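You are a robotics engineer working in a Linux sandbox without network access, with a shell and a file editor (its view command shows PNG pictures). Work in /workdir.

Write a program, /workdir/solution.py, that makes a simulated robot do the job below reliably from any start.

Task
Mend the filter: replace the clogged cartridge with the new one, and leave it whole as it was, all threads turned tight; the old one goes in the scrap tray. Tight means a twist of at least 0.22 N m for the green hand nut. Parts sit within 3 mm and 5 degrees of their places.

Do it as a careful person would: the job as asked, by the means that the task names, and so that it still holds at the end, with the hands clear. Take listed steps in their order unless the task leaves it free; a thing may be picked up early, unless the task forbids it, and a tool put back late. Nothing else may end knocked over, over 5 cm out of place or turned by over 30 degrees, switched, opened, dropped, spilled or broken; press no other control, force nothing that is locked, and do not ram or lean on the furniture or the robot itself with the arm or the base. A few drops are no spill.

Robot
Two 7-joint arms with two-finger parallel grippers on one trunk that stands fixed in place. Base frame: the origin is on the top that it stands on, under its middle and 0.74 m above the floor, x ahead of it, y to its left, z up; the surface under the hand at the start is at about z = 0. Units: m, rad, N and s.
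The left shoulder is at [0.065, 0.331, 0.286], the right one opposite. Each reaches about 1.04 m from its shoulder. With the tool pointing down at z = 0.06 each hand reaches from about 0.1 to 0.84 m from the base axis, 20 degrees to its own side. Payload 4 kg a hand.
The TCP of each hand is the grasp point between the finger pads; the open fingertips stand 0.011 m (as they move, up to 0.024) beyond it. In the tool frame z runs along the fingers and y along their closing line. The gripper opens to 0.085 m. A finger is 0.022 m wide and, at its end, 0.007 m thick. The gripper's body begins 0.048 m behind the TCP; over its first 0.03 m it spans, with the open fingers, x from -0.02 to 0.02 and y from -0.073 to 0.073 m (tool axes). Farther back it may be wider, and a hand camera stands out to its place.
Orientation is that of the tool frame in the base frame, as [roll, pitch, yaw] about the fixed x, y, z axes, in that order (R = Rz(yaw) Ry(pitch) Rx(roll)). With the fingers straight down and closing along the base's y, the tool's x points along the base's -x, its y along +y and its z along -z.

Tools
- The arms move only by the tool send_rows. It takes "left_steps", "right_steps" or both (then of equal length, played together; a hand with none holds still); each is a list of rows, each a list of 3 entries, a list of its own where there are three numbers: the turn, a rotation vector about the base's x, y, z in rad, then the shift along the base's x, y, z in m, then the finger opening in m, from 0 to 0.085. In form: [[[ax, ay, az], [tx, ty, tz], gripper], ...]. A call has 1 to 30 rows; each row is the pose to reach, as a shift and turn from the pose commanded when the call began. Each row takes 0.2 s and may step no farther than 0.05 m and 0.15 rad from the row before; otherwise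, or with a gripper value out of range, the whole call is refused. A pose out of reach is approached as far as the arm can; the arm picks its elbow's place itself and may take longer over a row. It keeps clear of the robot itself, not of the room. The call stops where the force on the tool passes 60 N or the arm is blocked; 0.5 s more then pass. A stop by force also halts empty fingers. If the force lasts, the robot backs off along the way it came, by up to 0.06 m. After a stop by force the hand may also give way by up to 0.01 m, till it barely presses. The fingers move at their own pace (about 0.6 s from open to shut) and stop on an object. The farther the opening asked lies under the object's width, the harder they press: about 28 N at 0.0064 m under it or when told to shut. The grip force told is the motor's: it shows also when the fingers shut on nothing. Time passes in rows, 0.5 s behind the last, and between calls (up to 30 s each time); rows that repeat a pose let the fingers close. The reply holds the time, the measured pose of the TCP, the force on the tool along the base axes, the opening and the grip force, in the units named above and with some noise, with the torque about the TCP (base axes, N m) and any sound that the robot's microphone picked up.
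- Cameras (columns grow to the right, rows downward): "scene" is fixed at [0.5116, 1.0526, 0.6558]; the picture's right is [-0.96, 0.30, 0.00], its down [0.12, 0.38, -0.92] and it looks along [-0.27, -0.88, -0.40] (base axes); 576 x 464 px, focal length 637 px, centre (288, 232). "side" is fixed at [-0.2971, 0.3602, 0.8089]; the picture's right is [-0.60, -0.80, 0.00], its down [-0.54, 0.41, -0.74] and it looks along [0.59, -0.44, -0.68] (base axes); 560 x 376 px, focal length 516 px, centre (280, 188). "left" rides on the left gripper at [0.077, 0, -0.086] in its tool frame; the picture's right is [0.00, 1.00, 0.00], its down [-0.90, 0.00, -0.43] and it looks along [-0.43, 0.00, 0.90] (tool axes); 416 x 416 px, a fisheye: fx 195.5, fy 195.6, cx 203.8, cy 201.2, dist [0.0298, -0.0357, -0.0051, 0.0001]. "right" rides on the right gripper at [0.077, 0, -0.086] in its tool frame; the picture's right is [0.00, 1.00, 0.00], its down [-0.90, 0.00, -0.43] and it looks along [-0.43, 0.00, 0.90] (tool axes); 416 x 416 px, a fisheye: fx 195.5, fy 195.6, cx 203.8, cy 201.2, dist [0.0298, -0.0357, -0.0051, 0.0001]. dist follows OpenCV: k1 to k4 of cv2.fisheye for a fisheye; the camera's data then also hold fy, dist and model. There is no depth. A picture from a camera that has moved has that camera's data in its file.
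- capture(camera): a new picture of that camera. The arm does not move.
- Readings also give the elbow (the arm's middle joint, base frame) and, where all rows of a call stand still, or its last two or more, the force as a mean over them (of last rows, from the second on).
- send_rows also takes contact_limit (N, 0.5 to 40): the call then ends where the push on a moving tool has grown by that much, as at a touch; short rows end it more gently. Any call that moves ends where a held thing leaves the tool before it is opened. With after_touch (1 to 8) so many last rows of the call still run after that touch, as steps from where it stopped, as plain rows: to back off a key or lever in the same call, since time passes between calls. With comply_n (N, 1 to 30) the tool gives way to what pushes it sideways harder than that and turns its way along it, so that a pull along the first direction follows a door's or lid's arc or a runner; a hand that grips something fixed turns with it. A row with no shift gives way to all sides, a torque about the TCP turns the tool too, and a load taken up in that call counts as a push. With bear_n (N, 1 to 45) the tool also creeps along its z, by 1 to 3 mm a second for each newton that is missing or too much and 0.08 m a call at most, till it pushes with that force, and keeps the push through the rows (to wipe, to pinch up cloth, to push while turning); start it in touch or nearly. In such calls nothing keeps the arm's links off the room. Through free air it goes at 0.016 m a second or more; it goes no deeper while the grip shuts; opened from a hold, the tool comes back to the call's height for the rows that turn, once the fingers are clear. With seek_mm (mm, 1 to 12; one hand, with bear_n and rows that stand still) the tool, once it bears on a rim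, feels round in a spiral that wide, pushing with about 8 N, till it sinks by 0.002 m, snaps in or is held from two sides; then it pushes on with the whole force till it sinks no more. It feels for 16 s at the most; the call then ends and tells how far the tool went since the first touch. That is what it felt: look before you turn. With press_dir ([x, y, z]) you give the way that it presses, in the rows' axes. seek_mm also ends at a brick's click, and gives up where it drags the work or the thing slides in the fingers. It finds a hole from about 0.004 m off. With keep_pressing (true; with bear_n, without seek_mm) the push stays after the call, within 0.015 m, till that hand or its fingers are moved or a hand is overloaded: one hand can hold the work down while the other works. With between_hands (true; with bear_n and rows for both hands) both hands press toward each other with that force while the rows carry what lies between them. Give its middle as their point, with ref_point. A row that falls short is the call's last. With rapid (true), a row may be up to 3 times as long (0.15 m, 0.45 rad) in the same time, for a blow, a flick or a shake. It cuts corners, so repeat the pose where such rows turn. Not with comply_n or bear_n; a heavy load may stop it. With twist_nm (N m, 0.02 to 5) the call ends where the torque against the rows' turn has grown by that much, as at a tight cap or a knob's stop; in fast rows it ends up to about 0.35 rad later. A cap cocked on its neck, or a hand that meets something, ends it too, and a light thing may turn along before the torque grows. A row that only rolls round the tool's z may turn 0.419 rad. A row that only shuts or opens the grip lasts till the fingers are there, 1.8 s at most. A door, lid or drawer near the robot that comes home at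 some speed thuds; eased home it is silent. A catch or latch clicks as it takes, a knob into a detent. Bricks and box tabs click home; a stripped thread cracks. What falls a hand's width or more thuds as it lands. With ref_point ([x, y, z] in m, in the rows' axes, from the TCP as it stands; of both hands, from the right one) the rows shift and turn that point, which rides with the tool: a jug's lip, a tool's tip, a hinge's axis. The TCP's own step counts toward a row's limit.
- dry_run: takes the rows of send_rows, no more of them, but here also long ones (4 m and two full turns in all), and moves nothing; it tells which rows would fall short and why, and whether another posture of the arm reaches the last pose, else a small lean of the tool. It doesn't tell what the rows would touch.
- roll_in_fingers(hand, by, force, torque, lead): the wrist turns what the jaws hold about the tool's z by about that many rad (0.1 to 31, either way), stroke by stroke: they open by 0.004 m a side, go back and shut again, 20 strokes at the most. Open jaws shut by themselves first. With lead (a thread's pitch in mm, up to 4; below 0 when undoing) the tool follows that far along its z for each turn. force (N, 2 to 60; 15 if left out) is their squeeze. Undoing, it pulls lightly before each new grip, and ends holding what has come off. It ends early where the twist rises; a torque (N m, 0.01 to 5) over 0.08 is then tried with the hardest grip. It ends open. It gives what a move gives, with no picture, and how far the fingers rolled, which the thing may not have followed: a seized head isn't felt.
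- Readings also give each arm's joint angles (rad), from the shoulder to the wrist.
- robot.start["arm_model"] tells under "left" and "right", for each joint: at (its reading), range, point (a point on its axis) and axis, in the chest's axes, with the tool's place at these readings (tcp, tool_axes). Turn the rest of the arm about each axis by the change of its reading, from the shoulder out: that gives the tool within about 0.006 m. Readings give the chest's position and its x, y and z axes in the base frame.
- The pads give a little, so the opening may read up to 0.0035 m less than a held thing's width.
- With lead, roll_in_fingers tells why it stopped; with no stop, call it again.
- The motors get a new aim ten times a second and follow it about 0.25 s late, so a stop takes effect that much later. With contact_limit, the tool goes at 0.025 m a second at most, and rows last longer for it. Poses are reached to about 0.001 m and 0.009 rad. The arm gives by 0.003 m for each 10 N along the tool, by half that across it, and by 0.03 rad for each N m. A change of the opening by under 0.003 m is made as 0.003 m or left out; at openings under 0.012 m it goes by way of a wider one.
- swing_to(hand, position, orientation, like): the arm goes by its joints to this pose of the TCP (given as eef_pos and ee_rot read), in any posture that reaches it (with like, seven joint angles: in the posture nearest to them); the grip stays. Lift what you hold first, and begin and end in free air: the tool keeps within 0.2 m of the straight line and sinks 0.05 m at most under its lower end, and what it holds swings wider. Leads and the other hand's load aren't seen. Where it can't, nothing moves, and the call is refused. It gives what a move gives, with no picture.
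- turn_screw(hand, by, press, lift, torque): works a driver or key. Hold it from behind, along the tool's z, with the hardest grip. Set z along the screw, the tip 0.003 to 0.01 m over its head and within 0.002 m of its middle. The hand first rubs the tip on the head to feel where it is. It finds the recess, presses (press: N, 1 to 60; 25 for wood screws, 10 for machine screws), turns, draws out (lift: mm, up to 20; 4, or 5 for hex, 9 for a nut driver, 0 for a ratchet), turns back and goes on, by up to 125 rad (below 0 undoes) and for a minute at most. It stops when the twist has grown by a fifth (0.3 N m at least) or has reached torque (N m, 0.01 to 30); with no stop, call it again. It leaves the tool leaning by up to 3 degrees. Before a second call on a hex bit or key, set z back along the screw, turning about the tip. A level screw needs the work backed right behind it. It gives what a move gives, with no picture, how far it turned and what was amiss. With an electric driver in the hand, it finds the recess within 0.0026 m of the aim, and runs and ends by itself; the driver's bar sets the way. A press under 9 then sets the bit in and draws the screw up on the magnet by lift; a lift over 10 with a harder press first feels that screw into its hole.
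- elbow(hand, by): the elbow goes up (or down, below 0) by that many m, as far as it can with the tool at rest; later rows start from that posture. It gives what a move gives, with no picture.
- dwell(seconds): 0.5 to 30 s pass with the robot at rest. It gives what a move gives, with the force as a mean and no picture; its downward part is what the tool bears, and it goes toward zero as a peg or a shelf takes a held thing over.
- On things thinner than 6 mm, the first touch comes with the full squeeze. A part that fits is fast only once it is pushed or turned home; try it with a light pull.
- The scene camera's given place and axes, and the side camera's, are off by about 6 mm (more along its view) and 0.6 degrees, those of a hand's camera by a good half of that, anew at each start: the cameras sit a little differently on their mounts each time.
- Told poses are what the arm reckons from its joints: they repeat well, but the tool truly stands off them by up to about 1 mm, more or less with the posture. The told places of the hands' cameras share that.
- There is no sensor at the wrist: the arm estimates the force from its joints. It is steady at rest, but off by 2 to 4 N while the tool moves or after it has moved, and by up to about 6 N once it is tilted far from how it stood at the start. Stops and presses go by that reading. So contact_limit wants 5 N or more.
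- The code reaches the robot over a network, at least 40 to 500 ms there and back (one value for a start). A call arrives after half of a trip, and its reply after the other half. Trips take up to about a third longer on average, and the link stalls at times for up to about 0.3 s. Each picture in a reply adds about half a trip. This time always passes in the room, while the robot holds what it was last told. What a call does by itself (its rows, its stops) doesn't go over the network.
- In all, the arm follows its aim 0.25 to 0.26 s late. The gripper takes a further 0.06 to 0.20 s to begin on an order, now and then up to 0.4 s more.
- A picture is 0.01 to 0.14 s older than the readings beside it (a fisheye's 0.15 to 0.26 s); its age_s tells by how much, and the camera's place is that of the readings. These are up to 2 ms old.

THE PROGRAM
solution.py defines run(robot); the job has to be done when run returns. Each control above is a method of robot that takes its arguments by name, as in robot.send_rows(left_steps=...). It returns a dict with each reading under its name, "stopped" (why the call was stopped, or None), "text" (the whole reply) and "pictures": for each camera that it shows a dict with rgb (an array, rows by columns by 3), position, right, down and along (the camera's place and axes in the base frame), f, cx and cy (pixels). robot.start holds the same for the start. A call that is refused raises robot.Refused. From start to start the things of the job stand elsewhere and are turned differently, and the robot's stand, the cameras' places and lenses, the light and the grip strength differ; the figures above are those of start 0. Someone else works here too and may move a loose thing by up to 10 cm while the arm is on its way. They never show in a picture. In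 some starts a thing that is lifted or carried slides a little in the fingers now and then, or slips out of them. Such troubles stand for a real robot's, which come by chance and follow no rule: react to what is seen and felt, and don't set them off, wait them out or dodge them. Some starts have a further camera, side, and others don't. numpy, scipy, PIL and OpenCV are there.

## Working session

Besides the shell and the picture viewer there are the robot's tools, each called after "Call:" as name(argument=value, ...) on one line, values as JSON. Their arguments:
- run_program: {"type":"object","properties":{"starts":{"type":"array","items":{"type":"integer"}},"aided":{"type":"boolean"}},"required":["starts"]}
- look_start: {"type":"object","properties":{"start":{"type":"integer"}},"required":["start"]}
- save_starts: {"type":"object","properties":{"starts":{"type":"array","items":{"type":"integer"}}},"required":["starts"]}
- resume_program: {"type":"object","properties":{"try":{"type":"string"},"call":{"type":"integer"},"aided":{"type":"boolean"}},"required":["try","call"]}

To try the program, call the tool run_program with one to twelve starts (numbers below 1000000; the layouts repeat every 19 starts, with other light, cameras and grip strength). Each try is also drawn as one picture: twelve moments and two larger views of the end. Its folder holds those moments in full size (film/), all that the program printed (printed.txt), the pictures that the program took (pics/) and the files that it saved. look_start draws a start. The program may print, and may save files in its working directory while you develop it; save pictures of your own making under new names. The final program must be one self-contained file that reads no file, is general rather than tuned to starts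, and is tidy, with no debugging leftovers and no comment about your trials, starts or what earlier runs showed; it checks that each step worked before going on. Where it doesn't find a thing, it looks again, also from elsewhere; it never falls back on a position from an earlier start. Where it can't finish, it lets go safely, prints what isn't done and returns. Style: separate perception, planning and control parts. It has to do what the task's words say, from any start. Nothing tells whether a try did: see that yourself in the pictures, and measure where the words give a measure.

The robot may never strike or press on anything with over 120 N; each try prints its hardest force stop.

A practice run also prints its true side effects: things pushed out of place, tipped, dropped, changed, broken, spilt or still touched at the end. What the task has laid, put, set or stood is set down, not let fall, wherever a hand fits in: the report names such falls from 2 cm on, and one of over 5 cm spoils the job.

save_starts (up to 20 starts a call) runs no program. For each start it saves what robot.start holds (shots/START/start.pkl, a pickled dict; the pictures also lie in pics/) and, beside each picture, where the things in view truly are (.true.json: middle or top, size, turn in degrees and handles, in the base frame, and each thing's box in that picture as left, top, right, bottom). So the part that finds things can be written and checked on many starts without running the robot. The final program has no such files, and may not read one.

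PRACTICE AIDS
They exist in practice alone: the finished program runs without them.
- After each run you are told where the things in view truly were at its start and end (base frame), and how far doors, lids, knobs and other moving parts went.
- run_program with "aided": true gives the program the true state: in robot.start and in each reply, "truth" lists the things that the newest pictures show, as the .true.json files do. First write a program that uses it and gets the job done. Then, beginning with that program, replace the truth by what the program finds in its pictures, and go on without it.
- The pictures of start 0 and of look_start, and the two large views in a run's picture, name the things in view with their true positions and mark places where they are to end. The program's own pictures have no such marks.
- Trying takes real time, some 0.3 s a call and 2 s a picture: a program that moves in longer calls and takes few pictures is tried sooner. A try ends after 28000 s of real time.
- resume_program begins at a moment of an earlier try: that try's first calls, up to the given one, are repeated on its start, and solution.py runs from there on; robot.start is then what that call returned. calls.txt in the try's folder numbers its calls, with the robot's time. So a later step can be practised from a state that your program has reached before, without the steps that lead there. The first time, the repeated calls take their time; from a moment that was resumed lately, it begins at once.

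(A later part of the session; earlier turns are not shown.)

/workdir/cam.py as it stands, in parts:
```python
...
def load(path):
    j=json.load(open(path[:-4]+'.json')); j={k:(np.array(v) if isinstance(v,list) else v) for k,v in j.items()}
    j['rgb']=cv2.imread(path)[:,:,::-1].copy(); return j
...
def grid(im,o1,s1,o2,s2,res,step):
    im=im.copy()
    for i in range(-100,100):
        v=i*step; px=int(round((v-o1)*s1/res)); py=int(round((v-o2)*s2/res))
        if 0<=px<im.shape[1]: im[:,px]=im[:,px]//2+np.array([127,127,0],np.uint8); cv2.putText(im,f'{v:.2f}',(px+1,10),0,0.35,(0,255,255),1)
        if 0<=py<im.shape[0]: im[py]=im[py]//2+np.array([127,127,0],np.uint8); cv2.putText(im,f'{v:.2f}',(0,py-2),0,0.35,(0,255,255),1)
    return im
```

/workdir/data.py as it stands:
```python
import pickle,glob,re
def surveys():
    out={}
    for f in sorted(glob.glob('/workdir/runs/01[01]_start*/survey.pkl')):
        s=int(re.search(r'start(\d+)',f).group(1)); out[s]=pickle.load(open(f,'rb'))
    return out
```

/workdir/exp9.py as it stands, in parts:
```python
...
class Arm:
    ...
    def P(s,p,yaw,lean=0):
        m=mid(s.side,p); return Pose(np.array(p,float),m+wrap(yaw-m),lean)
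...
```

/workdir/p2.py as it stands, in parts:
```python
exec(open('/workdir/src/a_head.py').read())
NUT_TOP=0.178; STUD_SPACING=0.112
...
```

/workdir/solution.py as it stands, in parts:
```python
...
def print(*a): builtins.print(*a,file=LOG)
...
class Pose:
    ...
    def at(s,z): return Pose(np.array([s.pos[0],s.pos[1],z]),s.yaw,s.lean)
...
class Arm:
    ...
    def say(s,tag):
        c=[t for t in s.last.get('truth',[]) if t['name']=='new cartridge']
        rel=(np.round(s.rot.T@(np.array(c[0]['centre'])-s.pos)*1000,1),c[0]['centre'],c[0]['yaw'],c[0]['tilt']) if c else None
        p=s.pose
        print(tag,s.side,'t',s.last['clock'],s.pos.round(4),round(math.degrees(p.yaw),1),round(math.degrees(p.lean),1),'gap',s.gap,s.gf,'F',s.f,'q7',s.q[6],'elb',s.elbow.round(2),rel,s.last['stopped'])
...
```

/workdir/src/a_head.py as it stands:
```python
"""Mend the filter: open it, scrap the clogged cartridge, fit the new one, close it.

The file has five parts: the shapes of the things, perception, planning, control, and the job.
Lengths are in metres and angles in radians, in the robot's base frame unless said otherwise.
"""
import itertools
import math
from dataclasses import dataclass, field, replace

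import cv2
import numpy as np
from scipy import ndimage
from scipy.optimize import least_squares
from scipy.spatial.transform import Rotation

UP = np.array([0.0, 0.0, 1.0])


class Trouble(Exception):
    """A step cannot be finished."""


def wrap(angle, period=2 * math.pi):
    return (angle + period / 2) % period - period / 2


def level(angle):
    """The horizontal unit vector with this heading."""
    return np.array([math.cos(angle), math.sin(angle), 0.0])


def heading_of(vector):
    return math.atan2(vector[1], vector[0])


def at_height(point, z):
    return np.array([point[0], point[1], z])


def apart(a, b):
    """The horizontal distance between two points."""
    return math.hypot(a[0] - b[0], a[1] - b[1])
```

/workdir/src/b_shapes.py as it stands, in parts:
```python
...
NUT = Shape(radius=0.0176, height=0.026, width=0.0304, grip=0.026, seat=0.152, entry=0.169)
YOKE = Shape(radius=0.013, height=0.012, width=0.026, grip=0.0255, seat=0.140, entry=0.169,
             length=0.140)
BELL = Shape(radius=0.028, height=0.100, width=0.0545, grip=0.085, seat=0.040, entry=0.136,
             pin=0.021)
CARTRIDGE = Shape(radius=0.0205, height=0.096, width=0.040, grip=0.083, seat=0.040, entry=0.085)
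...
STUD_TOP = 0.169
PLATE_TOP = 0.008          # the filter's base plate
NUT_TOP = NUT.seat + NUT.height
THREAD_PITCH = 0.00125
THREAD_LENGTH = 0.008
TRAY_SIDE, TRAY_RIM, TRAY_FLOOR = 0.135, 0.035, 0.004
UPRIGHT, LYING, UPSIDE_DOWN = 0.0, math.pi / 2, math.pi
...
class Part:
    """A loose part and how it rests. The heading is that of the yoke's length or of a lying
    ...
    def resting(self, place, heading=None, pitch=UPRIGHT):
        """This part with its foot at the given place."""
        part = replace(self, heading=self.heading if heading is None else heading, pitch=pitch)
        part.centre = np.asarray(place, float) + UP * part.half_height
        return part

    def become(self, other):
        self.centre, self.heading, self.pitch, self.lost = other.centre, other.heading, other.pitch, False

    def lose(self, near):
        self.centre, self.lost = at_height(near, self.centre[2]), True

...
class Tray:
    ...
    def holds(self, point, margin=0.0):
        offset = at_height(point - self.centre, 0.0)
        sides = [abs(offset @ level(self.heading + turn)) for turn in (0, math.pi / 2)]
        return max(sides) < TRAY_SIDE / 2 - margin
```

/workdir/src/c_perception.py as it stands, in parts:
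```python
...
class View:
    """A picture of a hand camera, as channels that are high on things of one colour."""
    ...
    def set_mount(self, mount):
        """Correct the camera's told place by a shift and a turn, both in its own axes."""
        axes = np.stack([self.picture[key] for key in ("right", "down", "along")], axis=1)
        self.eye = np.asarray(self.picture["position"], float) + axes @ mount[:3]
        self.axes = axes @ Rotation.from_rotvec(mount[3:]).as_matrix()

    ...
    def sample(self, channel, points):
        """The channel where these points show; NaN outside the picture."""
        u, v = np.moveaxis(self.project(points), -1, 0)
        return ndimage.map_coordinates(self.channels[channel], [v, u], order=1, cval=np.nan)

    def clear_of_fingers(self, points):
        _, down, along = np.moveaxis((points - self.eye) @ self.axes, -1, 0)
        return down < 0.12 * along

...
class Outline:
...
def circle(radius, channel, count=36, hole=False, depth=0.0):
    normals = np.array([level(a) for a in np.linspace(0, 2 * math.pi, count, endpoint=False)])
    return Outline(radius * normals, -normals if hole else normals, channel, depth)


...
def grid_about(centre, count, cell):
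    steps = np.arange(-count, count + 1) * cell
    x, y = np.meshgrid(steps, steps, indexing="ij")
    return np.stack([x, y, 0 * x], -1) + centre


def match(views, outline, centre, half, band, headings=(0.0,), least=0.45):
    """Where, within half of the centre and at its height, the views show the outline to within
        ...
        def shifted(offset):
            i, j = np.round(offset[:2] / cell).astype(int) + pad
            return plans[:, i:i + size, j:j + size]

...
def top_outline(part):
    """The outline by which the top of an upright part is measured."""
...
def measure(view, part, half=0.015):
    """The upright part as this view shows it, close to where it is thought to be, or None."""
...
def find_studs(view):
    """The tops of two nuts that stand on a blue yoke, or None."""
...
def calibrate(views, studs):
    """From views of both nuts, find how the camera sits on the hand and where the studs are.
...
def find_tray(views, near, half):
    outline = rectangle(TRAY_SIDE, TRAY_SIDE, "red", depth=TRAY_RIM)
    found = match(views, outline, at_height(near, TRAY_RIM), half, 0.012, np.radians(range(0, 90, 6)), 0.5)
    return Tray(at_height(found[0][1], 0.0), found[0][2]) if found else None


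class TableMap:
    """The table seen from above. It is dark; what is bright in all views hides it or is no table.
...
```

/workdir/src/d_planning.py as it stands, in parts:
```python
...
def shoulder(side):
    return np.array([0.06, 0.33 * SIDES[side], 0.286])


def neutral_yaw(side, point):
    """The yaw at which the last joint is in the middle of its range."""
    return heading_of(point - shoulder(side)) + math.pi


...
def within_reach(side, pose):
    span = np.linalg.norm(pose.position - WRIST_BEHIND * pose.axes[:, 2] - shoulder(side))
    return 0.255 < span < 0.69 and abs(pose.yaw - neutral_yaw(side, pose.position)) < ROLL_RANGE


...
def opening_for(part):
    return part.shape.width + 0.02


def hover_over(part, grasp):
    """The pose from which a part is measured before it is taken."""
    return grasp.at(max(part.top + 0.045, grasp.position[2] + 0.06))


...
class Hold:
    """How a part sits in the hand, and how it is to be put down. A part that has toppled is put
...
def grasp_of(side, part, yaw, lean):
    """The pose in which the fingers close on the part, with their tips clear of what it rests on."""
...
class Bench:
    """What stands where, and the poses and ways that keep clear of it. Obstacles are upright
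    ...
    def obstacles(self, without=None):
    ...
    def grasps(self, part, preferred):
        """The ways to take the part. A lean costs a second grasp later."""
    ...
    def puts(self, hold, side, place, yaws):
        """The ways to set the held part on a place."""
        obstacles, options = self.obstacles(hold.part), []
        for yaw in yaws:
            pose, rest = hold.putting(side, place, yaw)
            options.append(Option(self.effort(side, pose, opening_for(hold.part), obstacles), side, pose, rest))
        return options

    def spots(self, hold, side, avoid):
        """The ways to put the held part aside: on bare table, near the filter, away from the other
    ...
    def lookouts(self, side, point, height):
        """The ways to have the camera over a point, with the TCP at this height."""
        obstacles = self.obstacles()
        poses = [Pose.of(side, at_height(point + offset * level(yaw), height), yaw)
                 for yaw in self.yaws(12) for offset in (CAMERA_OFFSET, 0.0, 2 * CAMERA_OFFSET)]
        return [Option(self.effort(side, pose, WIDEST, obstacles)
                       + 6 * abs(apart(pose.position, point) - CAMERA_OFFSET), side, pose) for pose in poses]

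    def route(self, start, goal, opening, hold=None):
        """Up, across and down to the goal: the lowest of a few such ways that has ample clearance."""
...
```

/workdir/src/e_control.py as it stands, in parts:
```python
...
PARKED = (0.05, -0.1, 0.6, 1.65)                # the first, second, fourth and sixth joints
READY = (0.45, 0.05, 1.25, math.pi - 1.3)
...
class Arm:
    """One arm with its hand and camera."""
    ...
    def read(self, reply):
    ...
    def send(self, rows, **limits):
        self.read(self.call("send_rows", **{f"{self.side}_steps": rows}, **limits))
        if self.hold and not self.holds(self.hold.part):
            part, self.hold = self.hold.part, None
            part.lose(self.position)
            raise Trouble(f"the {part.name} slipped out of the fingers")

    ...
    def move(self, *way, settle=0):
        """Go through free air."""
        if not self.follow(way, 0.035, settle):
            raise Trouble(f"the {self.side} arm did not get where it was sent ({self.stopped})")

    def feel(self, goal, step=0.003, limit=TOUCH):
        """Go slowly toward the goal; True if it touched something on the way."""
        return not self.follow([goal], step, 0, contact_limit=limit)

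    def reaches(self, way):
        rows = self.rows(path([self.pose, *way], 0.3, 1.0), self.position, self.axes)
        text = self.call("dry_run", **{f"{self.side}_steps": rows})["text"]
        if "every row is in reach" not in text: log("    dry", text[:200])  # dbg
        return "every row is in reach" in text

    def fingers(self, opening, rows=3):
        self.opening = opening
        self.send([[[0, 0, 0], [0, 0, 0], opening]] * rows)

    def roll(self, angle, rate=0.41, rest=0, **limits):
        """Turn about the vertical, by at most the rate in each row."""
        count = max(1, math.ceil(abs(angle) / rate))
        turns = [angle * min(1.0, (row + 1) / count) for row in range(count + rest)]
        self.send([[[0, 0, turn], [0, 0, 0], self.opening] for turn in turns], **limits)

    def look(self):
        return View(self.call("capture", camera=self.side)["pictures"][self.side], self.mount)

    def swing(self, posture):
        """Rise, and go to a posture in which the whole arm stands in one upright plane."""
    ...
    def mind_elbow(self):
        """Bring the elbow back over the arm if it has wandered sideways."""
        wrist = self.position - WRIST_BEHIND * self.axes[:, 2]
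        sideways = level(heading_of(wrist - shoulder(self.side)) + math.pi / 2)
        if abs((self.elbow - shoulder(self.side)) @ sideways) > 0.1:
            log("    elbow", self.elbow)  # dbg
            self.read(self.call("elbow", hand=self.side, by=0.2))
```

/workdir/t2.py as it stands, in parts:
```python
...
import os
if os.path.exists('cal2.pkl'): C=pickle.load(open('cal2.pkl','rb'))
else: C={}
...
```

View /workdir/v/a.png

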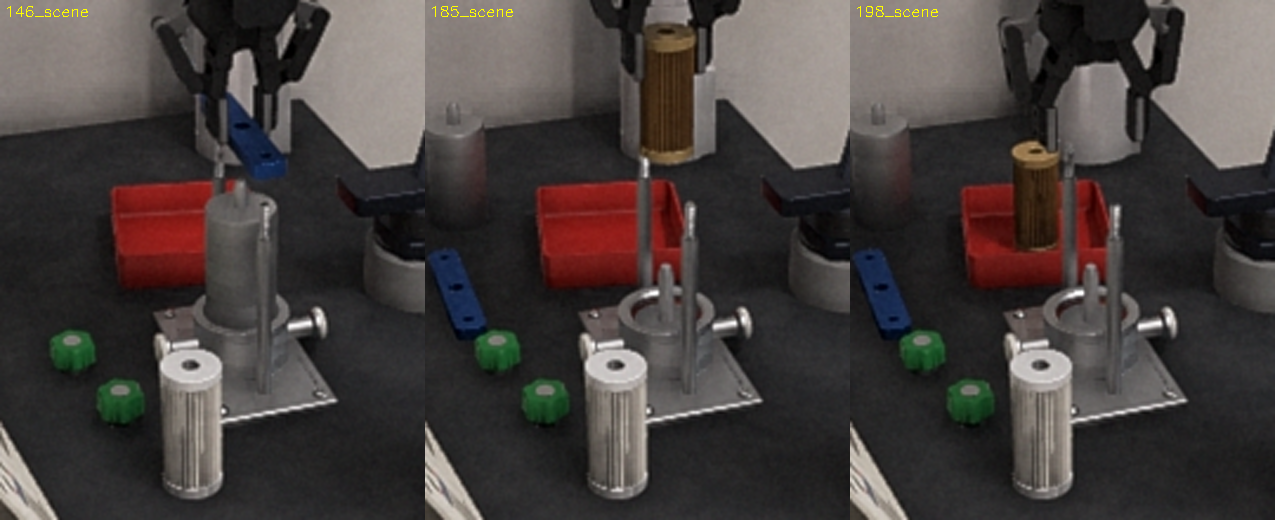

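```bash
cd /workdir && sed -i 's/^PLATE_TOP = 0.008 /PLATE_TOP = 0.005 /' src/b_shapes.py && sed -i 's/def fingers(self, opening, rows=3):/def fingers(self, opening):/; s/self.send(\[\[\[0, 0, 0\], \[0, 0, 0\], opening\]\] \* rows)/self.send([[[0, 0, 0], [0, 0, 0], opening]] * 2)/' src/e_control.py && cat >> src/c_perception.py <<'EOF'


def guesses(views, part, near, half):
    """Where the views suggest that the part rests, likeliest first."""
    headings = np.radians(range(0, 180, 6)) if part.shape.length else (0.0,)
    top = at_height(near, part.shape.height)
    found = match(views, top_outline(part), top, half, 0.005, headings, 0.6)
    return [part.resting(at_height(place, 0.0), heading) for _, place, heading in found]
EOF
cat > src/f_job.py <<'EOF'
# ---------------------------------------------------------------------------------------------
# The job
# ---------------------------------------------------------------------------------------------

FIRST_LOOKS = [(0.26, 0.0), (0.26, 0.15), (0.26, -0.15), (0.4, 0.0), (0.18, 0.0), (0.4, 0.2), (0.4, -0.2)]
LOBE = math.pi / 3         # of a nut
STROKE = 4 * LOBE
MOST_STROKES = 16
TIGHT = 0.34               # N m, well over the 0.22 that is asked
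SPIRAL = [np.zeros(3)] * 2 + [radius * level(2 * math.pi * index / count)
                              for radius, count in ((0.0018, 6), (0.0036, 10)) for index in range(count)]


class Mender:
    """One arm works at a time, while the other is parked."""

    def __init__(self, robot):
        self.arms = {side: Arm(robot, side) for side in SIDES}
        self.arm = self.main = self.bench = None
        unknown = np.zeros(3)
        self.nuts = [Part(f"{which} nut", NUT, "green", unknown, stud=index)
                     for index, which in enumerate(("right", "left"))]
        self.yoke = Part("yoke", YOKE, "blue", unknown)
        self.bell = Part("bell", BELL, "light", unknown)
        self.old = Part("clogged cartridge", CARTRIDGE, "brown", unknown)
        self.new = Part("new cartridge", CARTRIDGE, "light", unknown, lost=True)

    def steps(self):
        return [("look at the bench", self.survey, None),
                *[(f"take off the {part.name}", self.take_off, part) for part in (*self.nuts, self.yoke, self.bell)],
                ("scrap the clogged cartridge", self.scrap, self.old),
                *[(f"fit the {part.name}", self.fit, part) for part in (self.new, self.bell, self.yoke)],
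                *[(f"screw on the {nut.name}", self.screw_on, nut) for nut in self.nuts],
                *[(f"check that the {nut.name} is tight", self.retighten, nut) for nut in self.nuts],
                ("check that the clogged cartridge is in the tray", self.check_scrap, self.old)]

    def persist(self, step, part):
        """Do a step; after a mishap, free the hand and begin it again."""
        for attempts_left in reversed(range(6)):
            try:
                return step(part) if part else step()
            except Trouble as trouble:
                print(f"Trouble: {trouble}.")
                log("TROUBLE", trouble)  # dbg
                self.free_hand()
                if not attempts_left:
                    raise

    def free_hand(self):
        """Set down whatever is held, open the fingers, and rise."""
        arm = self.arm
        with suppress(Trouble):
            if arm and arm.hold:
                self.put_aside()
        with suppress(Trouble):
            if arm and arm.hold:
                arm.feel(arm.pose.at(0.02))
                arm.hold.part.lose(arm.position)
                arm.hold = None
            if arm:
                arm.fingers(min(WIDEST, arm.gap + 0.025))
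                arm.move(arm.pose.at(max(arm.position[2], CARRY_HEIGHT + 0.03)))

    def withdraw(self):
        with suppress(Trouble):
            if self.arm:
                self.arm.swing(PARKED)

    # ----- getting about

    def use(self, side):
        arm = self.arms[side]
        if arm is not self.arm:
            for other in self.arms.values():
                if other is not arm:
                    other.swing(PARKED)
            self.arm = None
            arm.swing(READY)
            self.arm = arm
        return arm

    def go(self, options, what, standoff=lambda pose: pose, opening=None):
        """Go to the standoff of the cheapest option that an arm reaches, and give that option."""
        options = sorted((option for option in options if option.cost < math.inf), key=lambda option: option.cost)
        for side in dict.fromkeys(option.side for option in options):
            arm = self.use(side)
            for option in [option for option in options if option.side == side][:40]:
                way = self.bench.route(arm.pose, standoff(option.pose), opening or arm.opening, arm.hold)
                if arm.reaches([*way, option.pose]):
                    log("  go", what, side, "cost %.2f" % option.cost, pose_text(option.pose), len(way))  # dbg
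                    arm.move(way[0])
                    arm.mind_elbow()
                    arm.opening = opening or arm.opening
                    arm.move(*way[1:], settle=2)
                    return option
        raise Trouble(f"no hand gets to {what}")

    def look_at(self, point, height):
        sides = [self.arm.side] if self.arm.hold else SIDES
        options = [replace(option, cost=option.cost + 2 * (side != self.arm.side))
                   for side in sides for option in self.bench.lookouts(side, point, height)]
        self.go(options, "a lookout", opening=None if self.arm.hold else WIDEST)
        return self.arm.look()

    # ----- finding things

    def survey(self):
        """Find the filter with each hand's camera and calibrate that on it; then map the bench."""
        studs, views = {}, []
        for side in ("right", "left"):
            studs[side], high = self.study_filter(self.use(side))
            views += high
        centre = studs["left"].mean(0)
        tray = find_tray(views, centre, 0.35)
        self.bench = Bench(studs, TableMap(views, centre), tray or Tray(centre, 0.0))
        self.bench.parts = [*self.nuts, self.yoke, self.bell, self.old, self.new]
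        for part in self.bench.parts[:-1]:
            part.become(self.bench.seat(part, self.arm.side))
        if not tray:
            self.locate_tray()
        self.main = max(SIDES, key=lambda side: apart(shoulder(side), self.bench.tray.centre))
        self.new.lose(centre)
        for guess in guesses(views, self.new, centre, 0.35)[:1]:
            self.new.become(guess)
        if self.new.lost:
            self.search(self.new)
        log("survey", studs, self.bench.tray, self.main, self.new.centre)  # dbg

    @staticmethod
    def study_filter(arm):
        """Gives the studs' tops, and views of the bench from high up."""
        def view(point, height, yaw, offset=CAMERA_OFFSET):
            goal = Pose.of(arm.side, at_height(point, height) + offset * level(yaw), yaw)
            if not (within_reach(arm.side, goal) and arm.reaches([goal])):
                return []
            arm.move(goal, settle=2)
            return [arm.look()]

        arm.opening, sign = WIDEST, SIDES[arm.side]
        for point in FIRST_LOOKS:
            high = view(point, 0.36, math.pi)
            studs = find_studs(high[0]) if high else None
            if studs is None:
                continue
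            centre = studs.mean(0)
            neutral = neutral_yaw(arm.side, centre)
            high += view(centre + [0.06, -0.2 * sign, 0], 0.36, math.pi)
            arm.move(Pose(at_height(centre, 0.36), neutral + 2.2 * sign))
            close = [seen for turn in (2.2, 0.75, -0.75, -2.2)
                     for seen in view(centre, 0.225, neutral + turn * sign, 0.03)]
            high += view(centre, 0.34, neutral - 2.0 * sign, 0.03)
            calibration = calibrate([high[0], *close, high[-1]], studs)
            if calibration:
                arm.mount, studs = calibration
                for seen in high:
                    seen.set_mount(arm.mount)
                return studs, high
        raise Trouble("the filter is not to be seen")

    def places_to_look(self, near):
        ahead = level(0.0)
        yield near
        for distance in (0.09, 0.2):
            for turn in (0.0, 2.1, -2.1, 1.05, -1.05, math.pi):
                point = near + distance * level(turn)
                if point @ ahead > 0.05:
                    yield point

    def locate_tray(self):
        for point in self.places_to_look(self.bench.tray.centre):
            with suppress(Unreachable):
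                tray = find_tray([self.look_at(point, 0.33)], point, 0.2)
                if tray:
                    self.bench.tray = tray
                    return
        raise Trouble("the scrap tray is not to be seen")

    def search(self, part):
        """Look for a lost part from above, first where it was last, then round about."""
        views, tried = [], []
        for point in self.places_to_look(part.centre):
            with suppress(Unreachable):
                views.append(self.look_at(point, 0.3))
                for guess in guesses(views[-2:], part, point, 0.25)[:3]:
                    twins = [other for other in self.bench.parts
                             if other is not part and other.shape is part.shape and not other.lost]
                    if any(apart(guess.centre, known.centre) < 0.02 for known in twins + tried):
                        continue
                    tried.append(guess)
                    seen = measure(self.look_at(guess.centre, CARRY_HEIGHT + 0.02), guess)
                    if seen:
                        log("  found", part_text(seen))  # dbg
                        return part.become(seen)
        raise Trouble(f"the {part.name} is not to be seen")

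    def sight(self, part):
        """Look whether the part is about where it is thought to be, and note where exactly."""
        seen = measure(self.arm.look(), part)
        log("  sight", part_text(part), "->", seen and part_text(seen))  # dbg
        if seen:
            part.become(seen)
        else:
            part.lose(part.centre)
        return seen is not None

    def on_filter(self, part):
        seat = self.bench.seat(part, self.arm.side)
        return not part.lost and apart(part.centre, seat.centre) < 0.008 and part.foot > seat.foot - 0.005

    # ----- taking and putting

    def approach(self, part):
        """Hover over the part until it is seen to be under the hand; gives the pose to grasp it in."""
        for _ in range(4):
            if part.lost:
                self.search(part)
            option = self.go(self.bench.grasps(part, self.main), f"the {part.name}",
                             lambda pose: hover_over(part, pose), opening_for(part))
            expected = replace(part)
            if self.sight(part) and apart(part.centre, expected.centre) < 0.006:
                turn = part.heading - expected.heading if part.shape.length else 0.0
                return grasp_of(option.side, part, option.pose.yaw + turn, option.pose.lean)
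        raise Trouble(f"the {part.name} is not where it was seen")

    def grip(self, part, grasp, squeeze=0.01):
        arm = self.arm
        arm.move(grasp, settle=1)
        arm.fingers(part.shape.width - squeeze)
        if not arm.holds(part):
            part.lose(part.centre)
            raise Trouble(f"the fingers did not close on the {part.name}")

    def close_on(self, part):
        grasp = self.approach(part)
        if self.arm.feel(grasp, 0.005, 8.0):
            part.lose(part.centre)
            raise Trouble(f"the fingers met something on their way to the {part.name}")
        self.grip(part, grasp)

    def pick(self, part):
        """Take the part as it rests, and free it from the filter if it is on it."""
        self.close_on(part)
        arm, fitted = self.arm, self.on_filter(part)
        if fitted and part.shape is NUT:
            self.unscrew(part)
        else:
            seen = measure(arm.look(), part)
            log("  in hand", part_text(part), "->", seen and part_text(seen))  # dbg
            part.become(seen or part)
            arm.hold = Hold.of(part, arm.pose)
        if fitted and arm.feel(arm.pose.shifted(UP * (part.shape.entry + 0.005 - part.foot)), 0.005, 15.0):
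            arm.hold = None
            part.lose(part.centre)
            raise Trouble(f"the {part.name} sticks")

    def pick_upright(self, part):
        """Take the part upright and straight from above; stand it on a better spot first if need be."""
        for _ in range(4):
            self.pick(part)
            if part.pitch == UPRIGHT and abs(self.arm.hold.lean) < 0.1:
                return
            self.put_aside()
        raise Trouble(f"the {part.name} cannot be taken upright")

    def lower(self, pose):
        """Feel down to a pose in which the held part should rest; gives how far short it stopped."""
        self.arm.feel(pose.shifted(-0.003 * UP))
        log("  lower short %.1f" % ((self.arm.position[2] - pose.position[2]) * 1000))  # dbg
        return self.arm.position[2] - pose.position[2]

    def set_down(self, option):
        """Set the held part down from above; False, still holding it, if something is in the way."""
        near = option.pose.shifted(0.024 * UP)
        if self.arm.feel(near, 0.005):
            return False
        self.lower(option.pose)
        self.let_go(option.rest)
        return True

    def let_go(self, rest):
        """Open the fingers, rise, and see that the part stays as it should."""
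        arm, part = self.arm, self.arm.hold.part
        arm.hold = None
        part.become(rest)
        arm.fingers(opening_for(part))
        arm.move(hover_over(part, arm.pose), settle=2)
        self.sight(part)

    def put_aside(self):
        arm, taken = self.arm, []
        for _ in range(3):
            option = self.go(self.bench.spots(arm.hold, arm.side, taken), "a free spot",
                             lambda pose: pose.shifted(0.13 * UP))
            if self.set_down(option):
                return
            taken.append(option.rest.centre)
        raise Trouble(f"there is no spot for the {arm.hold.part.name}")

    def insert(self, part, foot):
        """Lower the held part into its seat until its foot is at this height. Where it lands on a
        rim, try again a little to each side. Gives the part as it then rests."""
        arm = self.arm
        seat = self.bench.seat(part, arm.side)
        yaws = [seat.heading, seat.heading + math.pi] if part.shape.length else self.bench.yaws()
        option = self.go(self.bench.puts(arm.hold, arm.side, at_height(seat.centre, foot), yaws),
                         "the filter", lambda pose: pose.shifted(UP * (CARRY_HEIGHT - foot)))
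        arm.feel(option.pose.shifted(UP * (part.shape.entry - foot + 0.002)), 0.005)
        for offset in SPIRAL:
            pose = option.pose.shifted(offset)
            above = arm.position[2] + 0.003
            arm.move(arm.pose.at(above), pose.at(above), settle=1)
            if self.lower(pose) < 0.002:
                return option.rest
            seen = measure(arm.look(), option.rest)
            log("  seated?", part_text(option.rest), "->", seen and part_text(seen))  # dbg
            if seen and apart(seen.centre, seat.centre) < 0.002:
                return option.rest
        raise Trouble(f"the {part.name} does not go into its seat")

    # ----- turning nuts

    def regrip(self, nut, lobes, foot, squeeze):
        """Open, turn by so many of the nut's lobes, and grip it again with its foot at this height."""
        arm = self.arm
        nut.become(nut.resting(at_height(self.bench.seat(nut, arm.side).centre, foot)))
        arm.fingers(opening_for(nut))
        arm.roll(lobes * LOBE)
        self.grip(nut, grasp_of(arm.side, nut, arm.pose.yaw, 0.0), squeeze)

    def unscrew(self, nut):
        """Turn the gripped nut stroke by stroke until it follows a light pull."""
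        arm = self.arm
        end = neutral_yaw(arm.side, nut.centre) + STROKE / 2
        for _ in range(MOST_STROKES):
            hold, turn = Hold.of(nut, arm.pose), end - arm.pose.yaw
            arm.roll(turn)
            height = arm.position[2]
            arm.move(arm.pose.shifted(0.004 * UP), settle=2)
            foot = min(nut.foot + THREAD_PITCH * turn / (2 * math.pi), NUT.seat + THREAD_LENGTH)
            log("  undo rise %.1f gap %.1f" % ((arm.position[2] - height) * 1000, arm.gap * 1000))  # dbg
            if arm.position[2] > height + 0.0018 and arm.holds(nut):
                nut.become(nut.resting(at_height(nut.centre, foot)))
                arm.hold = hold
                return
            self.regrip(nut, -round(STROKE / LOBE), foot, 0.01)
        raise Trouble(f"the {nut.name} does not come off")

    def tighten(self, nut):
        """Turn the gripped nut down stroke by stroke, slowly near its seat, until it bears the twist."""
        arm = self.arm
        neutral = neutral_yaw(arm.side, nut.centre)
        for _ in range(MOST_STROKES):
            begin = arm.pose.yaw
            rate = 0.41 if nut.foot > NUT.seat + 0.002 else 0.13
            arm.roll(min(neutral - STROKE / 2 - begin, -0.1), rate, twist_nm=TIGHT + 0.05)
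            log("  do up", pose_text(arm.pose), "twist %.2f gap %.1f" % (arm.twist, arm.gap * 1000), arm.stopped)  # dbg
            if (arm.stopped or arm.gap > NUT.width + 0.001) and self.bears_twist():
                return
            foot = max(nut.foot - THREAD_PITCH * (begin - arm.pose.yaw) / (2 * math.pi), NUT.seat)
            self.regrip(nut, round((neutral + STROKE / 2 - arm.pose.yaw - 0.3) / LOBE), foot, 0.0055)
        raise Trouble(f"the {nut.name} does not get tight")

    def bears_twist(self):
        arm = self.arm
        for _ in range(5):
            arm.roll(-0.04, rest=3)
            log("    nudge twist %.3f gap %.1f" % (arm.twist, arm.gap * 1000))  # dbg
            if arm.twist > TIGHT:
                return True
        return False

    def leave_nut(self, nut):
        """Let go of the tightened nut and see that it is down on the yoke."""
        arm = self.arm
        seat = self.bench.seat(nut, arm.side)
        nut.become(seat)
        arm.fingers(opening_for(nut))
        arm.move(hover_over(nut, arm.pose), settle=2)
        if not self.sight(nut) or apart(nut.centre, seat.centre) > 0.0016:
            raise Trouble(f"the {nut.name} is not seen down on the yoke")

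    # ----- the steps

    def take_off(self, part):
        self.pick(part)
        self.put_aside()

    def scrap(self, part):
        self.pick_upright(part)
        arm, bench = self.arm, self.bench
        for _ in range(3):
            aim = at_height(bench.tray.centre, TRAY_FLOOR)
            option = self.go(bench.puts(arm.hold, arm.side, aim, bench.yaws()), "the tray",
                             lambda pose: pose.shifted(0.13 * UP))
            tray = find_tray([arm.look()], aim, 0.03)
            log("  tray", bench.tray, tray)  # dbg
            if not tray:
                self.locate_tray()
            elif tray.holds(aim, 0.04) and self.set_down(option):
                return
            else:
                bench.tray = tray
        raise Trouble(f"the {part.name} cannot be set into the tray")

    def check_scrap(self, part):
        self.locate_tray()
        if part.lost or not self.sight(part):
            self.search(part)
        if not self.bench.tray.holds(part.centre, 0.01):
            self.scrap(part)

    def fit(self, part):
        self.pick_upright(part)
        self.let_go(self.insert(part, part.shape.seat))

    def screw_on(self, nut):
        self.pick_upright(nut)
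        nut.become(self.insert(nut, NUT.seat + THREAD_LENGTH))
        self.arm.hold = None
        self.tighten(nut)
        self.leave_nut(nut)

    def retighten(self, nut):
        self.close_on(nut)
        self.tighten(nut)
        self.leave_nut(nut)


def run(robot):
    mender = Mender(robot)
    steps = mender.steps()
    for index, (what, step, part) in enumerate(steps):
        log("STEP", what)  # dbg
        try:
            mender.persist(step, part)
        except Trouble:
            print("Not done: " + "; ".join(what for what, _, _ in steps[index:]) + ".")
            break
    else:
        print("The filter is mended.")
    mender.withdraw()
EOF
python - <<'EOF'
p='/workdir/src/a_head.py'
s=open(p).read()
s=s.replace("import math\n","import math\nfrom contextlib import suppress\n")
s=s.replace('''    """A step cannot be finished."""
''','''    """A step cannot be finished."""


class Unreachable(Trouble):
    """No hand gets to a place; nothing has happened."""
''')
open(p,'w').write(s)
p='/workdir/src/f_job.py'
s=open(p).read()
s=s.replace('raise Trouble(f"no hand gets to {what}")','raise Unreachable(f"no hand gets to {what}")')
open(p,'w').write(s)
EOF
cat > dbg.py <<'EOF'
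import pickle as _pickle, time as _time
_LOG = open('log.txt', 'w', buffering=1); _T0 = _time.time(); _STATE = {'clock': 0, 'truth': {}, 'n': 0, 'reply': None}
np.set_printoptions(precision=4, suppress=True, linewidth=200)
def log(*a): print('%6.1f' % _STATE['clock'], *a, file=_LOG)
def pose_text(p): return '%s yaw %.0f lean %.0f' % ((p.position * 1000).round(1), math.degrees(p.yaw), math.degrees(p.lean))
def part_text(p): return '%s %s h %.1f p %.0f' % (p.name, (p.centre * 1000).round(1), math.degrees(p.heading), math.degrees(p.pitch))
def note_reply(arm, reply):
    _STATE['clock'] = reply.get('clock', 0); _STATE['reply'] = reply
    k = arm.side; text = reply.get('text', '')
    i = text.lower().find('sound'); snd = text[i:i + 90].replace('\n', ' ') if i >= 0 else ''
    print('%6.1f' % _STATE['clock'], '        .', k, pose_text(arm.pose), 'gap %.1f' % (arm.gap * 1000), 'gf', reply.get(k + '_gripper_force'), 'F', reply.get(k + '_ft_force'), 'tw %.3f' % arm.twist,
          'elb', arm.elbow.round(2), 'q7', reply[k + '_joint angles'][6], arm.stopped or '', snd, file=_LOG)
    for t in reply.get('truth', []) or []:
        if 'centre' not in t or t['name'] in ('filter leaflet',): continue
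        row = (t['name'], tuple(t['centre']), t.get('tilt'), round(t.get('yaw', 0) / 3))
        if row not in _STATE['truth']:
            _STATE['truth'][row] = 1; print('%6.1f' % _STATE['clock'], '        T', t['name'], t['centre'], 'yaw', t.get('yaw'), 'tilt', t.get('tilt'), file=_LOG)
def note_view(arm, view):
    _STATE['n'] += 1; log('        pic', _STATE['n'])
    with open('views.pkl', 'ab') as f: _pickle.dump(dict(n=_STATE['n'], side=arm.side, picture=view.picture, mount=arm.mount, position=arm.position, axes=arm.axes, gap=arm.gap, truth=_STATE['reply'].get('truth'), clock=_STATE['clock']), f)
    return view
EOF
cat > build.py <<'EOF'
import sys,glob,re
mode=sys.argv[1] if len(sys.argv)>1 else 'debug'
files=sorted(glob.glob('/workdir/src/*.py')); parts=[open(f).read().strip('\n') for f in files]
if mode=='final':
    text='\n\n\n'.join(parts)+'\n'
    text=''.join(l for l in text.splitlines(True) if not l.rstrip().endswith('# dbg'))
    assert 'log(' not in text.replace('np.log(','') and 'dbg' not in text
else:
    parts.insert(1,open('/workdir/dbg.py').read())
    parts.append('_look=Arm.look\nArm.look=lambda self: note_view(self,_look(self))')
    parts+= [open(f).read() for f in sys.argv[2:]]
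    text='\n\n\n'.join(parts)+'\n'
compile(text,'solution.py','exec')
open('/workdir/solution.py','w').write(text); print(mode,len(text.splitlines()),'lines')
EOF
python build.py && python -m pyflakes solution.py 2>&1 | head
```

```text
debug 1306 lines
python3.13: No module named pyflakes
```

```bash
cd /workdir && cat > off.py <<'EOF'
import glob,pickle,re,time,os
exec(''.join(open(f).read()+'\n' for f in sorted(glob.glob('/workdir/src/*.py'))))
VERB=[False]
def log(*a):
    if VERB[0]: print(*a)
np.set_printoptions(precision=4, suppress=True, linewidth=200)
def pose_text(p): return '%s yaw %.0f lean %.0f' % ((p.position * 1000).round(), math.degrees(p.yaw), math.degrees(p.lean))
def part_text(p): return '%s %s h %.1f p %.0f' % (p.name, (p.centre * 1000).round(1), math.degrees(p.heading), math.degrees(p.pitch))
def load_views(folder):
    out=[]
    with open(folder+'/views.pkl','rb') as f:
        while True:
            try: out.append(pickle.load(f))
            except EOFError: return out
EOF
cat > t4.py <<'EOF'
from off import *
from data import surveys
C=pickle.load(open('cal2.pkl','rb')); ims=[]
for s,(logs,t) in surveys().items():
    V=[View(p,C[s][k][0]) for k,p,_,_ in logs]; studs={k:C[s][k][1] for k in SIDES}; F=studs['left'].mean(0)
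    W=[V[i] for i in (0,1,6,7,8,13)]; t0=time.time()
    tray=find_tray(W,F,0.35); B=Bench(studs,TableMap(W,F),tray); main=max(SIDES,key=lambda k:apart(shoulder(k),tray.centre))
    z=np.zeros(3); nuts=[Part('nut',NUT,'green',z,stud=i) for i in (0,1)]; P=nuts+[Part('yoke',YOKE,'blue',z),Part('bell',BELL,'light',z),Part('old',CARTRIDGE,'brown',z)]
    for p in P: p.become(B.seat(p,main))
    new=Part('new',CARTRIDGE,'light',z); new.become(guesses(W,new,F,0.35)[0]); B.parts=P+[new]
    out=[s,main[0]]
    best=lambda o:min(o,key=lambda x:x.cost)
    for p in P:
        g=best(B.grasps(p,main)); h=Hold.of(p,g.pose)
        o=best(B.spots(h,g.side,[]) if p.name!='old' else B.puts(h,g.side,at_height(tray.centre,TRAY_FLOOR),B.yaws()))
        r=B.route(g.pose,o.pose,0.05,h)
        p.become(o.rest); out.append('%s %s%.1f/%.1f z%.2f%s'%(p.name[0],g.side[0],g.cost,o.cost,r[0].position[2],'D' if len(r)>3 else ''))
    for p in [new,P[3],P[2]]+nuts:
        g=best(B.grasps(p,main)); out.append('%s %s%.1f l%.1f'%(p.name[0],g.side[0],g.cost,g.pose.lean))
    print(*out,'t%.1f'%(time.time()-t0),sep='|')
    M=B.table; b=np.nan_to_num(V[0].sample('light',M.grid),nan=3)
    im=np.stack([np.clip((b-3.3)*60,0,255)]*3,-1).astype(np.uint8); im[M.room>0.02,1]+=40
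    im=cv2.resize(im,None,fx=2,fy=2)
    for x,y,r,top in B.obstacles():
        q=((np.array([x,y])-M.grid[0,0,:2])/M.CELL*2).round().astype(int); cv2.circle(im,(int(q[1]),int(q[0])),int(r/M.CELL*2),(255-int(min(top,.28)*900),100,int(min(top,.28)*900)),1)
    im=np.ascontiguousarray(im[::-1,::-1][130:370,70:450]); cv2.putText(im,str(s),(4,16),0,0.6,(255,255,255),2); ims.append(im)
cv2.imwrite('v/a.png',np.vstack([np.hstack(ims[i:i+5]) for i in range(0,20,5)]))
EOF
python t4.py
```

```text
19|l|n l0.6/0.4 z0.23|n l0.6/0.5 z0.23|y l0.9/1.5 z0.23D|b l0.9/1.1 z0.30|o l0.4/0.0 z0.29|n l0.0 l0.0|b l0.1 l0.0|y l0.1 l0.0|n l0.0 l0.0|n l0.0 l0.0|t9.6
20|l|n l0.6/0.4 z0.23|n l0.6/0.5 z0.23|y l0.9/0.7 z0.23|b l0.9/1.1 z0.30D|o l0.4/0.0 z0.29|n l0.0 l0.0|b l0.0 l0.0|y l0.0 l0.0|n l0.0 l0.0|n l0.0 l0.0|t10.6
21|l|n l0.6/0.4 z0.23|n l0.6/0.6 z0.23|y l0.9/0.7 z0.23|b l0.9/1.2 z0.30|o l0.4/0.0 z0.29|n l0.0 l0.0|b l0.0 l0.0|y l0.0 l0.0|n l0.0 l0.0|n l0.0 l0.0|t9.6
22|l|n l0.6/0.4 z0.23|n l0.6/0.4 z0.23|y l0.9/1.6 z0.23|b l0.9/0.8 z0.30|o l0.4/0.0 z0.29|n l0.0 l0.0|b l0.0 l0.0|y l0.3 l0.0|n l0.3 l0.0|n l0.1 l0.0|t9.1
23|l|n l0.6/0.4 z0.23|n l0.6/0.5 z0.23|y l0.9/1.4 z0.23|b l0.9/0.6 z0.30|o l0.4/0.0 z0.29|n l0.3 l0.0|b l0.0 l0.0|y l0.1 l0.0|n l0.0 l0.0|n l0.1 l0.0|t8.8
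24|l|n l0.6/0.3 z0.23|n l0.6/0.4 z0.23|y l0.9/0.5 z0.23|b l0.9/0.9 z0.30|o l0.4/0.0 z0.29|n r0.5 l0.0|b l0.0 l0.0|y l0.1 l0.0|n l0.0 l0.0|n l0.0 l0.0|t9.7
25|l|n l0.6/0.4 z0.23|n l0.6/0.6 z0.23|y l0.9/1.0 z0.23|b l0.9/0.9 z0.30|o l0.4/0.0 z0.29|n l0.0 l0.0|b l0.0 l0.0|y l0.1 l0.0|n l0.0 l0.0|n l0.0 l0.0|t8.9
26|l|n l0.6/0.4 z0.23|n l0.6/0.4 z0.23|y l0.9/1.1 z0.23|b l0.9/1.0 z0.30|o l0.4/0.0 z0.29|n r0.5 l0.0|b l0.0 l0.0|y l0.1 l0.0|n l0.0 l0.0|n l0.1 l0.0|t7.9
27|r|n r0.6/0.4 z0.23|n r0.6/0.5 z0.23|y r0.9/1.3 z0.23|b r0.9/1.1 z0.40D|o r0.4/0.0 z0.29|n l1.1 l0.0|b r0.0 l0.0|y r0.5 l0.0|n r0.0 l0.0|n r0.1 l0.0|t8.6
28|l|n l0.6/0.4 z0.23|n l0.6/0.6 z0.23|y l0.9/0.9 z0.23|b l0.9/0.6 z0.30|o l0.4/0.0 z0.29|n r0.7 l0.0|b l0.0 l0.0|y l0.1 l0.0|n l0.0 l0.0|n l0.1 l0.0|t7.3
29|l|n l0.6/0.4 z0.23|n l0.6/0.5 z0.23|y l0.9/0.5 z0.23|b l0.9/1.0 z0.30|o l0.4/0.0 z0.29|n r0.5 l0.0|b l0.0 l0.0|y l0.1 l0.0|n l0.0 l0.0|n l0.1 l0.0|t6.6
30|l|n l0.6/0.4 z0.23|n l0.6/0.6 z0.23|y l0.9/2.2 z0.23|b l0.9/2.5 z0.30|o l0.4/0.1 z0.29|n l0.3 l0.0|b l0.0 l0.0|y l0.8 l0.0|n l3.0 l0.3|n l0.0 l0.0|t9.3
31|l|n l0.6/0.4 z0.23|n l0.6/0.4 z0.23|y l0.9/0.5 z0.23|b l0.9/1.1 z0.30|o l0.4/0.0 z0.29|n r0.5 l0.0|b l0.0 l0.0|y l0.0 l0.0|n l0.0 l0.0|n l0.0 l0.0|t9.6
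32|l|n l0.6/0.4 z0.23|n l0.6/0.6 z0.23|y l0.9/0.6 z0.23|b l0.9/0.9 z0.30|o l0.4/0.0 z0.29|n r0.6 l0.0|b l0.0 l0.0|y l0.0 l0.0|n l0.0 l0.0|n l0.1 l0.0|t8.1
33|l|n l0.6/0.5 z0.23|n l0.6/0.5 z0.23|y l0.9/1.2 z0.23|b l0.9/1.1 z0.30|o l0.4/0.0 z0.29|n linf l0.0|b l0.0 l0.0|y l0.0 l0.0|n l0.0 l0.0|n l0.1 l0.0|t7.7
34|l|n l0.6/0.4 z0.23|n l0.6/0.4 z0.23|y l0.9/1.6 z0.23|b l0.9/1.1 z0.30|o l0.4/0.0 z0.29|n r0.5 l0.0|b l0.0 l0.0|y l0.8 l0.0|n l0.1 l0.0|n l0.1 l0.0|t8.1
35|l|n l0.6/0.4 z0.23|n l0.6/0.5 z0.23|y l0.9/0.6 z0.23|b l0.9/0.6 z0.30|o l0.4/0.0 z0.29|n r0.7 l0.0|b l0.1 l0.0|y l0.0 l0.0|n l0.0 l0.0|n l0.0 l0.0|t10.9
36|r|n r0.6/0.5 z0.23D|n r0.6/0.6 z0.23|y r0.9/1.7 z0.23|b r0.9/1.0 z0.40D|o r0.4/0.0 z0.29|n l0.9 l0.0|b r0.0 l0.0|y r0.6 l0.0|n r0.0 l0.0|n r0.0 l0.0|t9.9
37|l|n l0.6/0.4 z0.23|n l0.6/0.4 z0.23|y l0.9/1.2 z0.23|b l0.9/1.2 z0.30|o l0.4/0.0 z0.29|n r0.5 l0.0|b l0.0 l0.0|y l0.2 l0.0|n l0.0 l0.0|n l0.0 l0.0|t11.1
46|r|n r0.6/0.4 z0.23|n r0.6/0.5 z0.23|y r0.9/1.2 z0.23|b r0.9/1.0 z0.40D|o r0.4/0.0 z0.29|n l1.2 l0.0|b r0.0 l0.0|y r0.1 l0.0|n r0.0 l0.0|n r0.1 l0.0|t11.5
```

View /workdir/v/a.png

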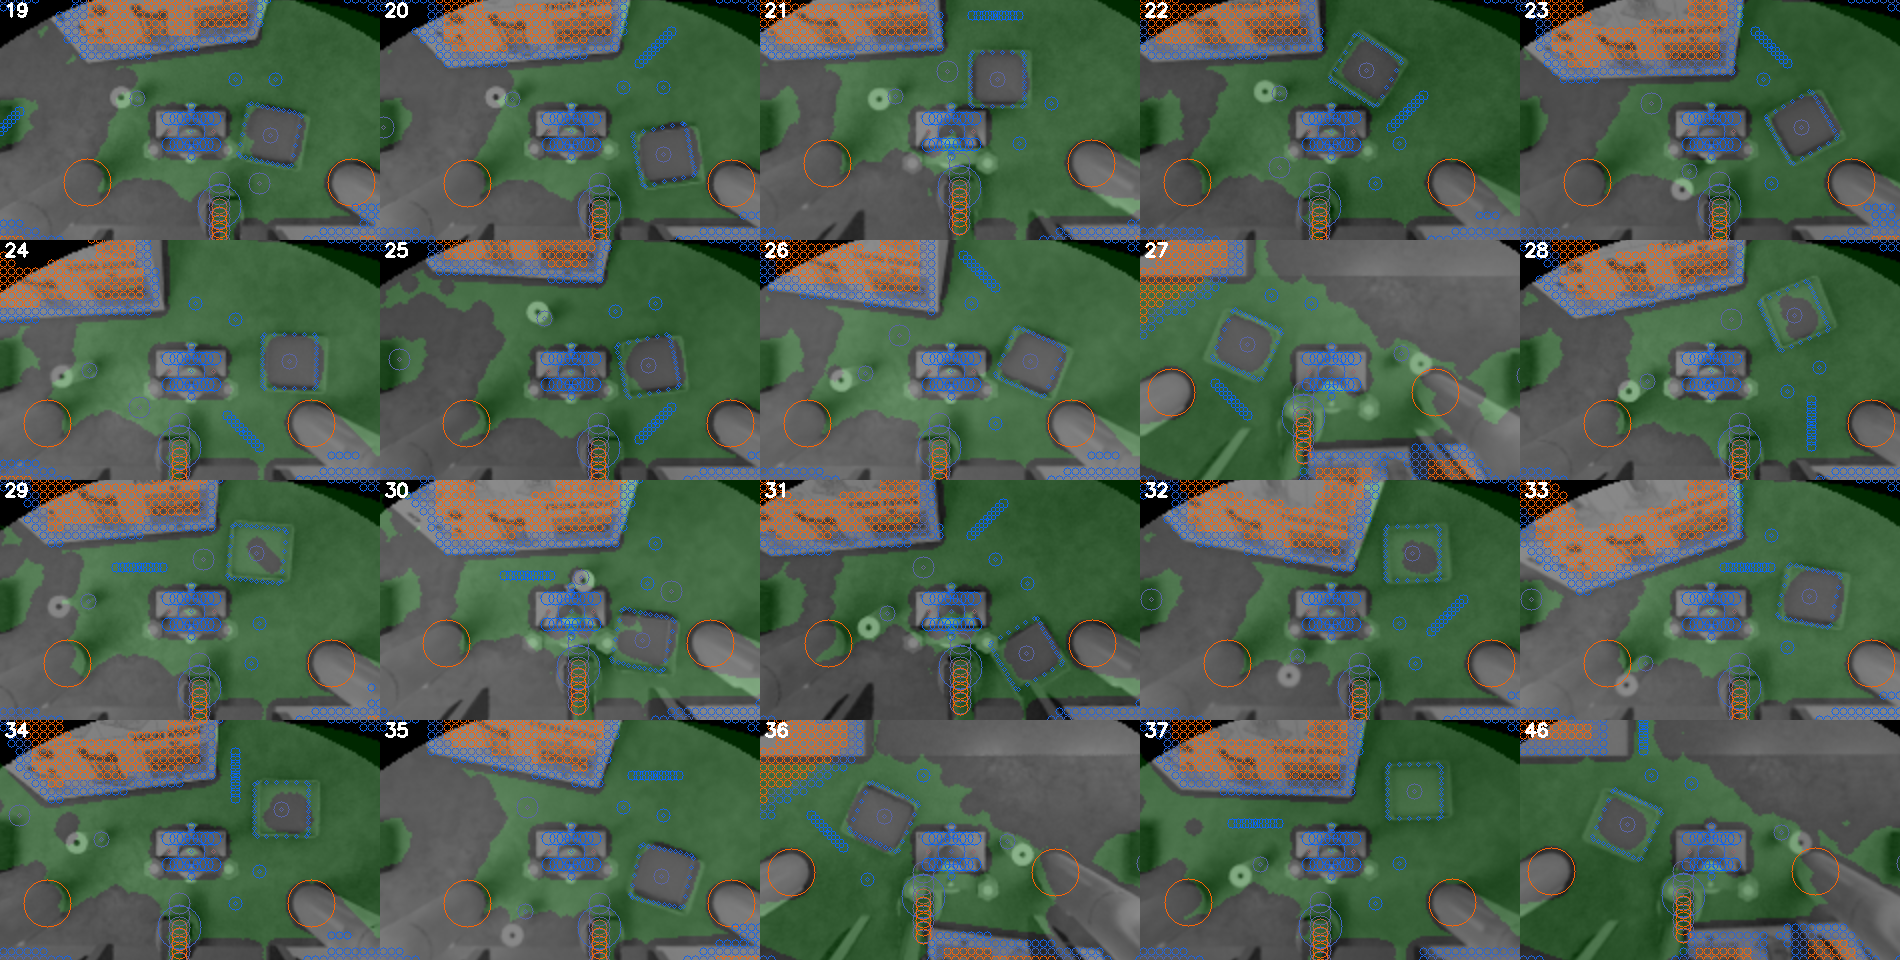

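```bash
cd /workdir && cat > t3.py <<'EOF'
from off import *
from data import surveys
C=pickle.load(open('cal2.pkl','rb')); ims=[]
import warnings; warnings.simplefilter('ignore')
S=surveys()
for s in (19,20,30,37,27,36,46,25):
    logs,t=S[s]
    V=[View(p,C[s][k][0]) for k,p,_,_ in logs]; F=C[s]['left'][1].mean(0); W=[V[i] for i in (0,1,6,7,8,13)]
    grid=grid_about(at_height(F,0),130,0.005); d=np.linalg.norm(grid-at_height(F,0),axis=-1)
    plans=np.array([np.where(v.clear_of_fingers(grid),v.sample('light',grid),np.nan) for v in W])
    G=np.array([ndimage.gaussian_gradient_magnitude(p,1.0,truncate=2) for p in plans])
    g=np.nanmedian(G,axis=0)
    lut=np.array([[0,0,0],[60,60,60],[200,0,0],[0,160,0],[0,200,200],[0,100,255],[255,255,255]],np.uint8)
    im=lut[np.digitize(np.nan_to_num(g,nan=-1),[-0.5,0.02,0.03,0.04,0.06,0.09])][::-1,::-1][50:200,10:250]
    im=cv2.resize(im,None,fx=2,fy=2,interpolation=cv2.INTER_NEAREST); cv2.putText(im,str(s),(4,16),0,0.6,(255,255,255),2); ims.append(im)
cv2.imwrite('v/a.png',np.vstack([np.hstack(ims[i:i+4]) for i in (0,4)]))
m=pickle.load(open('shots/0/start.pkl','rb'))['arm_model']['left']
print([ (j['range']) for j in m['joints']] if 'joints' in m else m)
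EOF
python t3.py
```

```text
{'at': [1.46451, -0.18605, 0.84107, 1.65859, 0.13823, 1.60815, 2.51275], 'range': [[-3.05433, 3.05433], [-2.19911, 2.19911], [-3.05433, 3.05433], [0.03491, 2.53073], [-3.05433, 3.05433], [-2.04204, 2.04204], [-3.05433, 3.05433]], 'point': [[0.06, 0.33, -0.1283], [0.0653, 0.3306, 0.0], [0.0676, 0.3699, 0.2068], [0.0597, 0.4035, 0.4144], [0.2246, 0.2762, 0.423], [0.3103, 0.214, 0.4268], [0.3101, 0.2139, 0.2594]], 'axis': [[0.0, 0.0, -1.0], [0.9943, 0.1062, 0.0], [-0.0196, 0.1839, 0.9827], [0.5852, 0.7991, -0.1379], [0.8093, -0.5863, 0.0368], [0.5867, 0.8098, -0.0001], [-0.0005, 0.0002, -1.0]], 'slides': [False, False, False, False, False, False, False], 'tcp': [0.31, 0.2139, 0.1173], 'tool_axes': [[-1.0, -0.0019, 0.0005], [-0.0019, 1.0, 0.0002], [-0.0005, 0.0002, -1.0]]}
```

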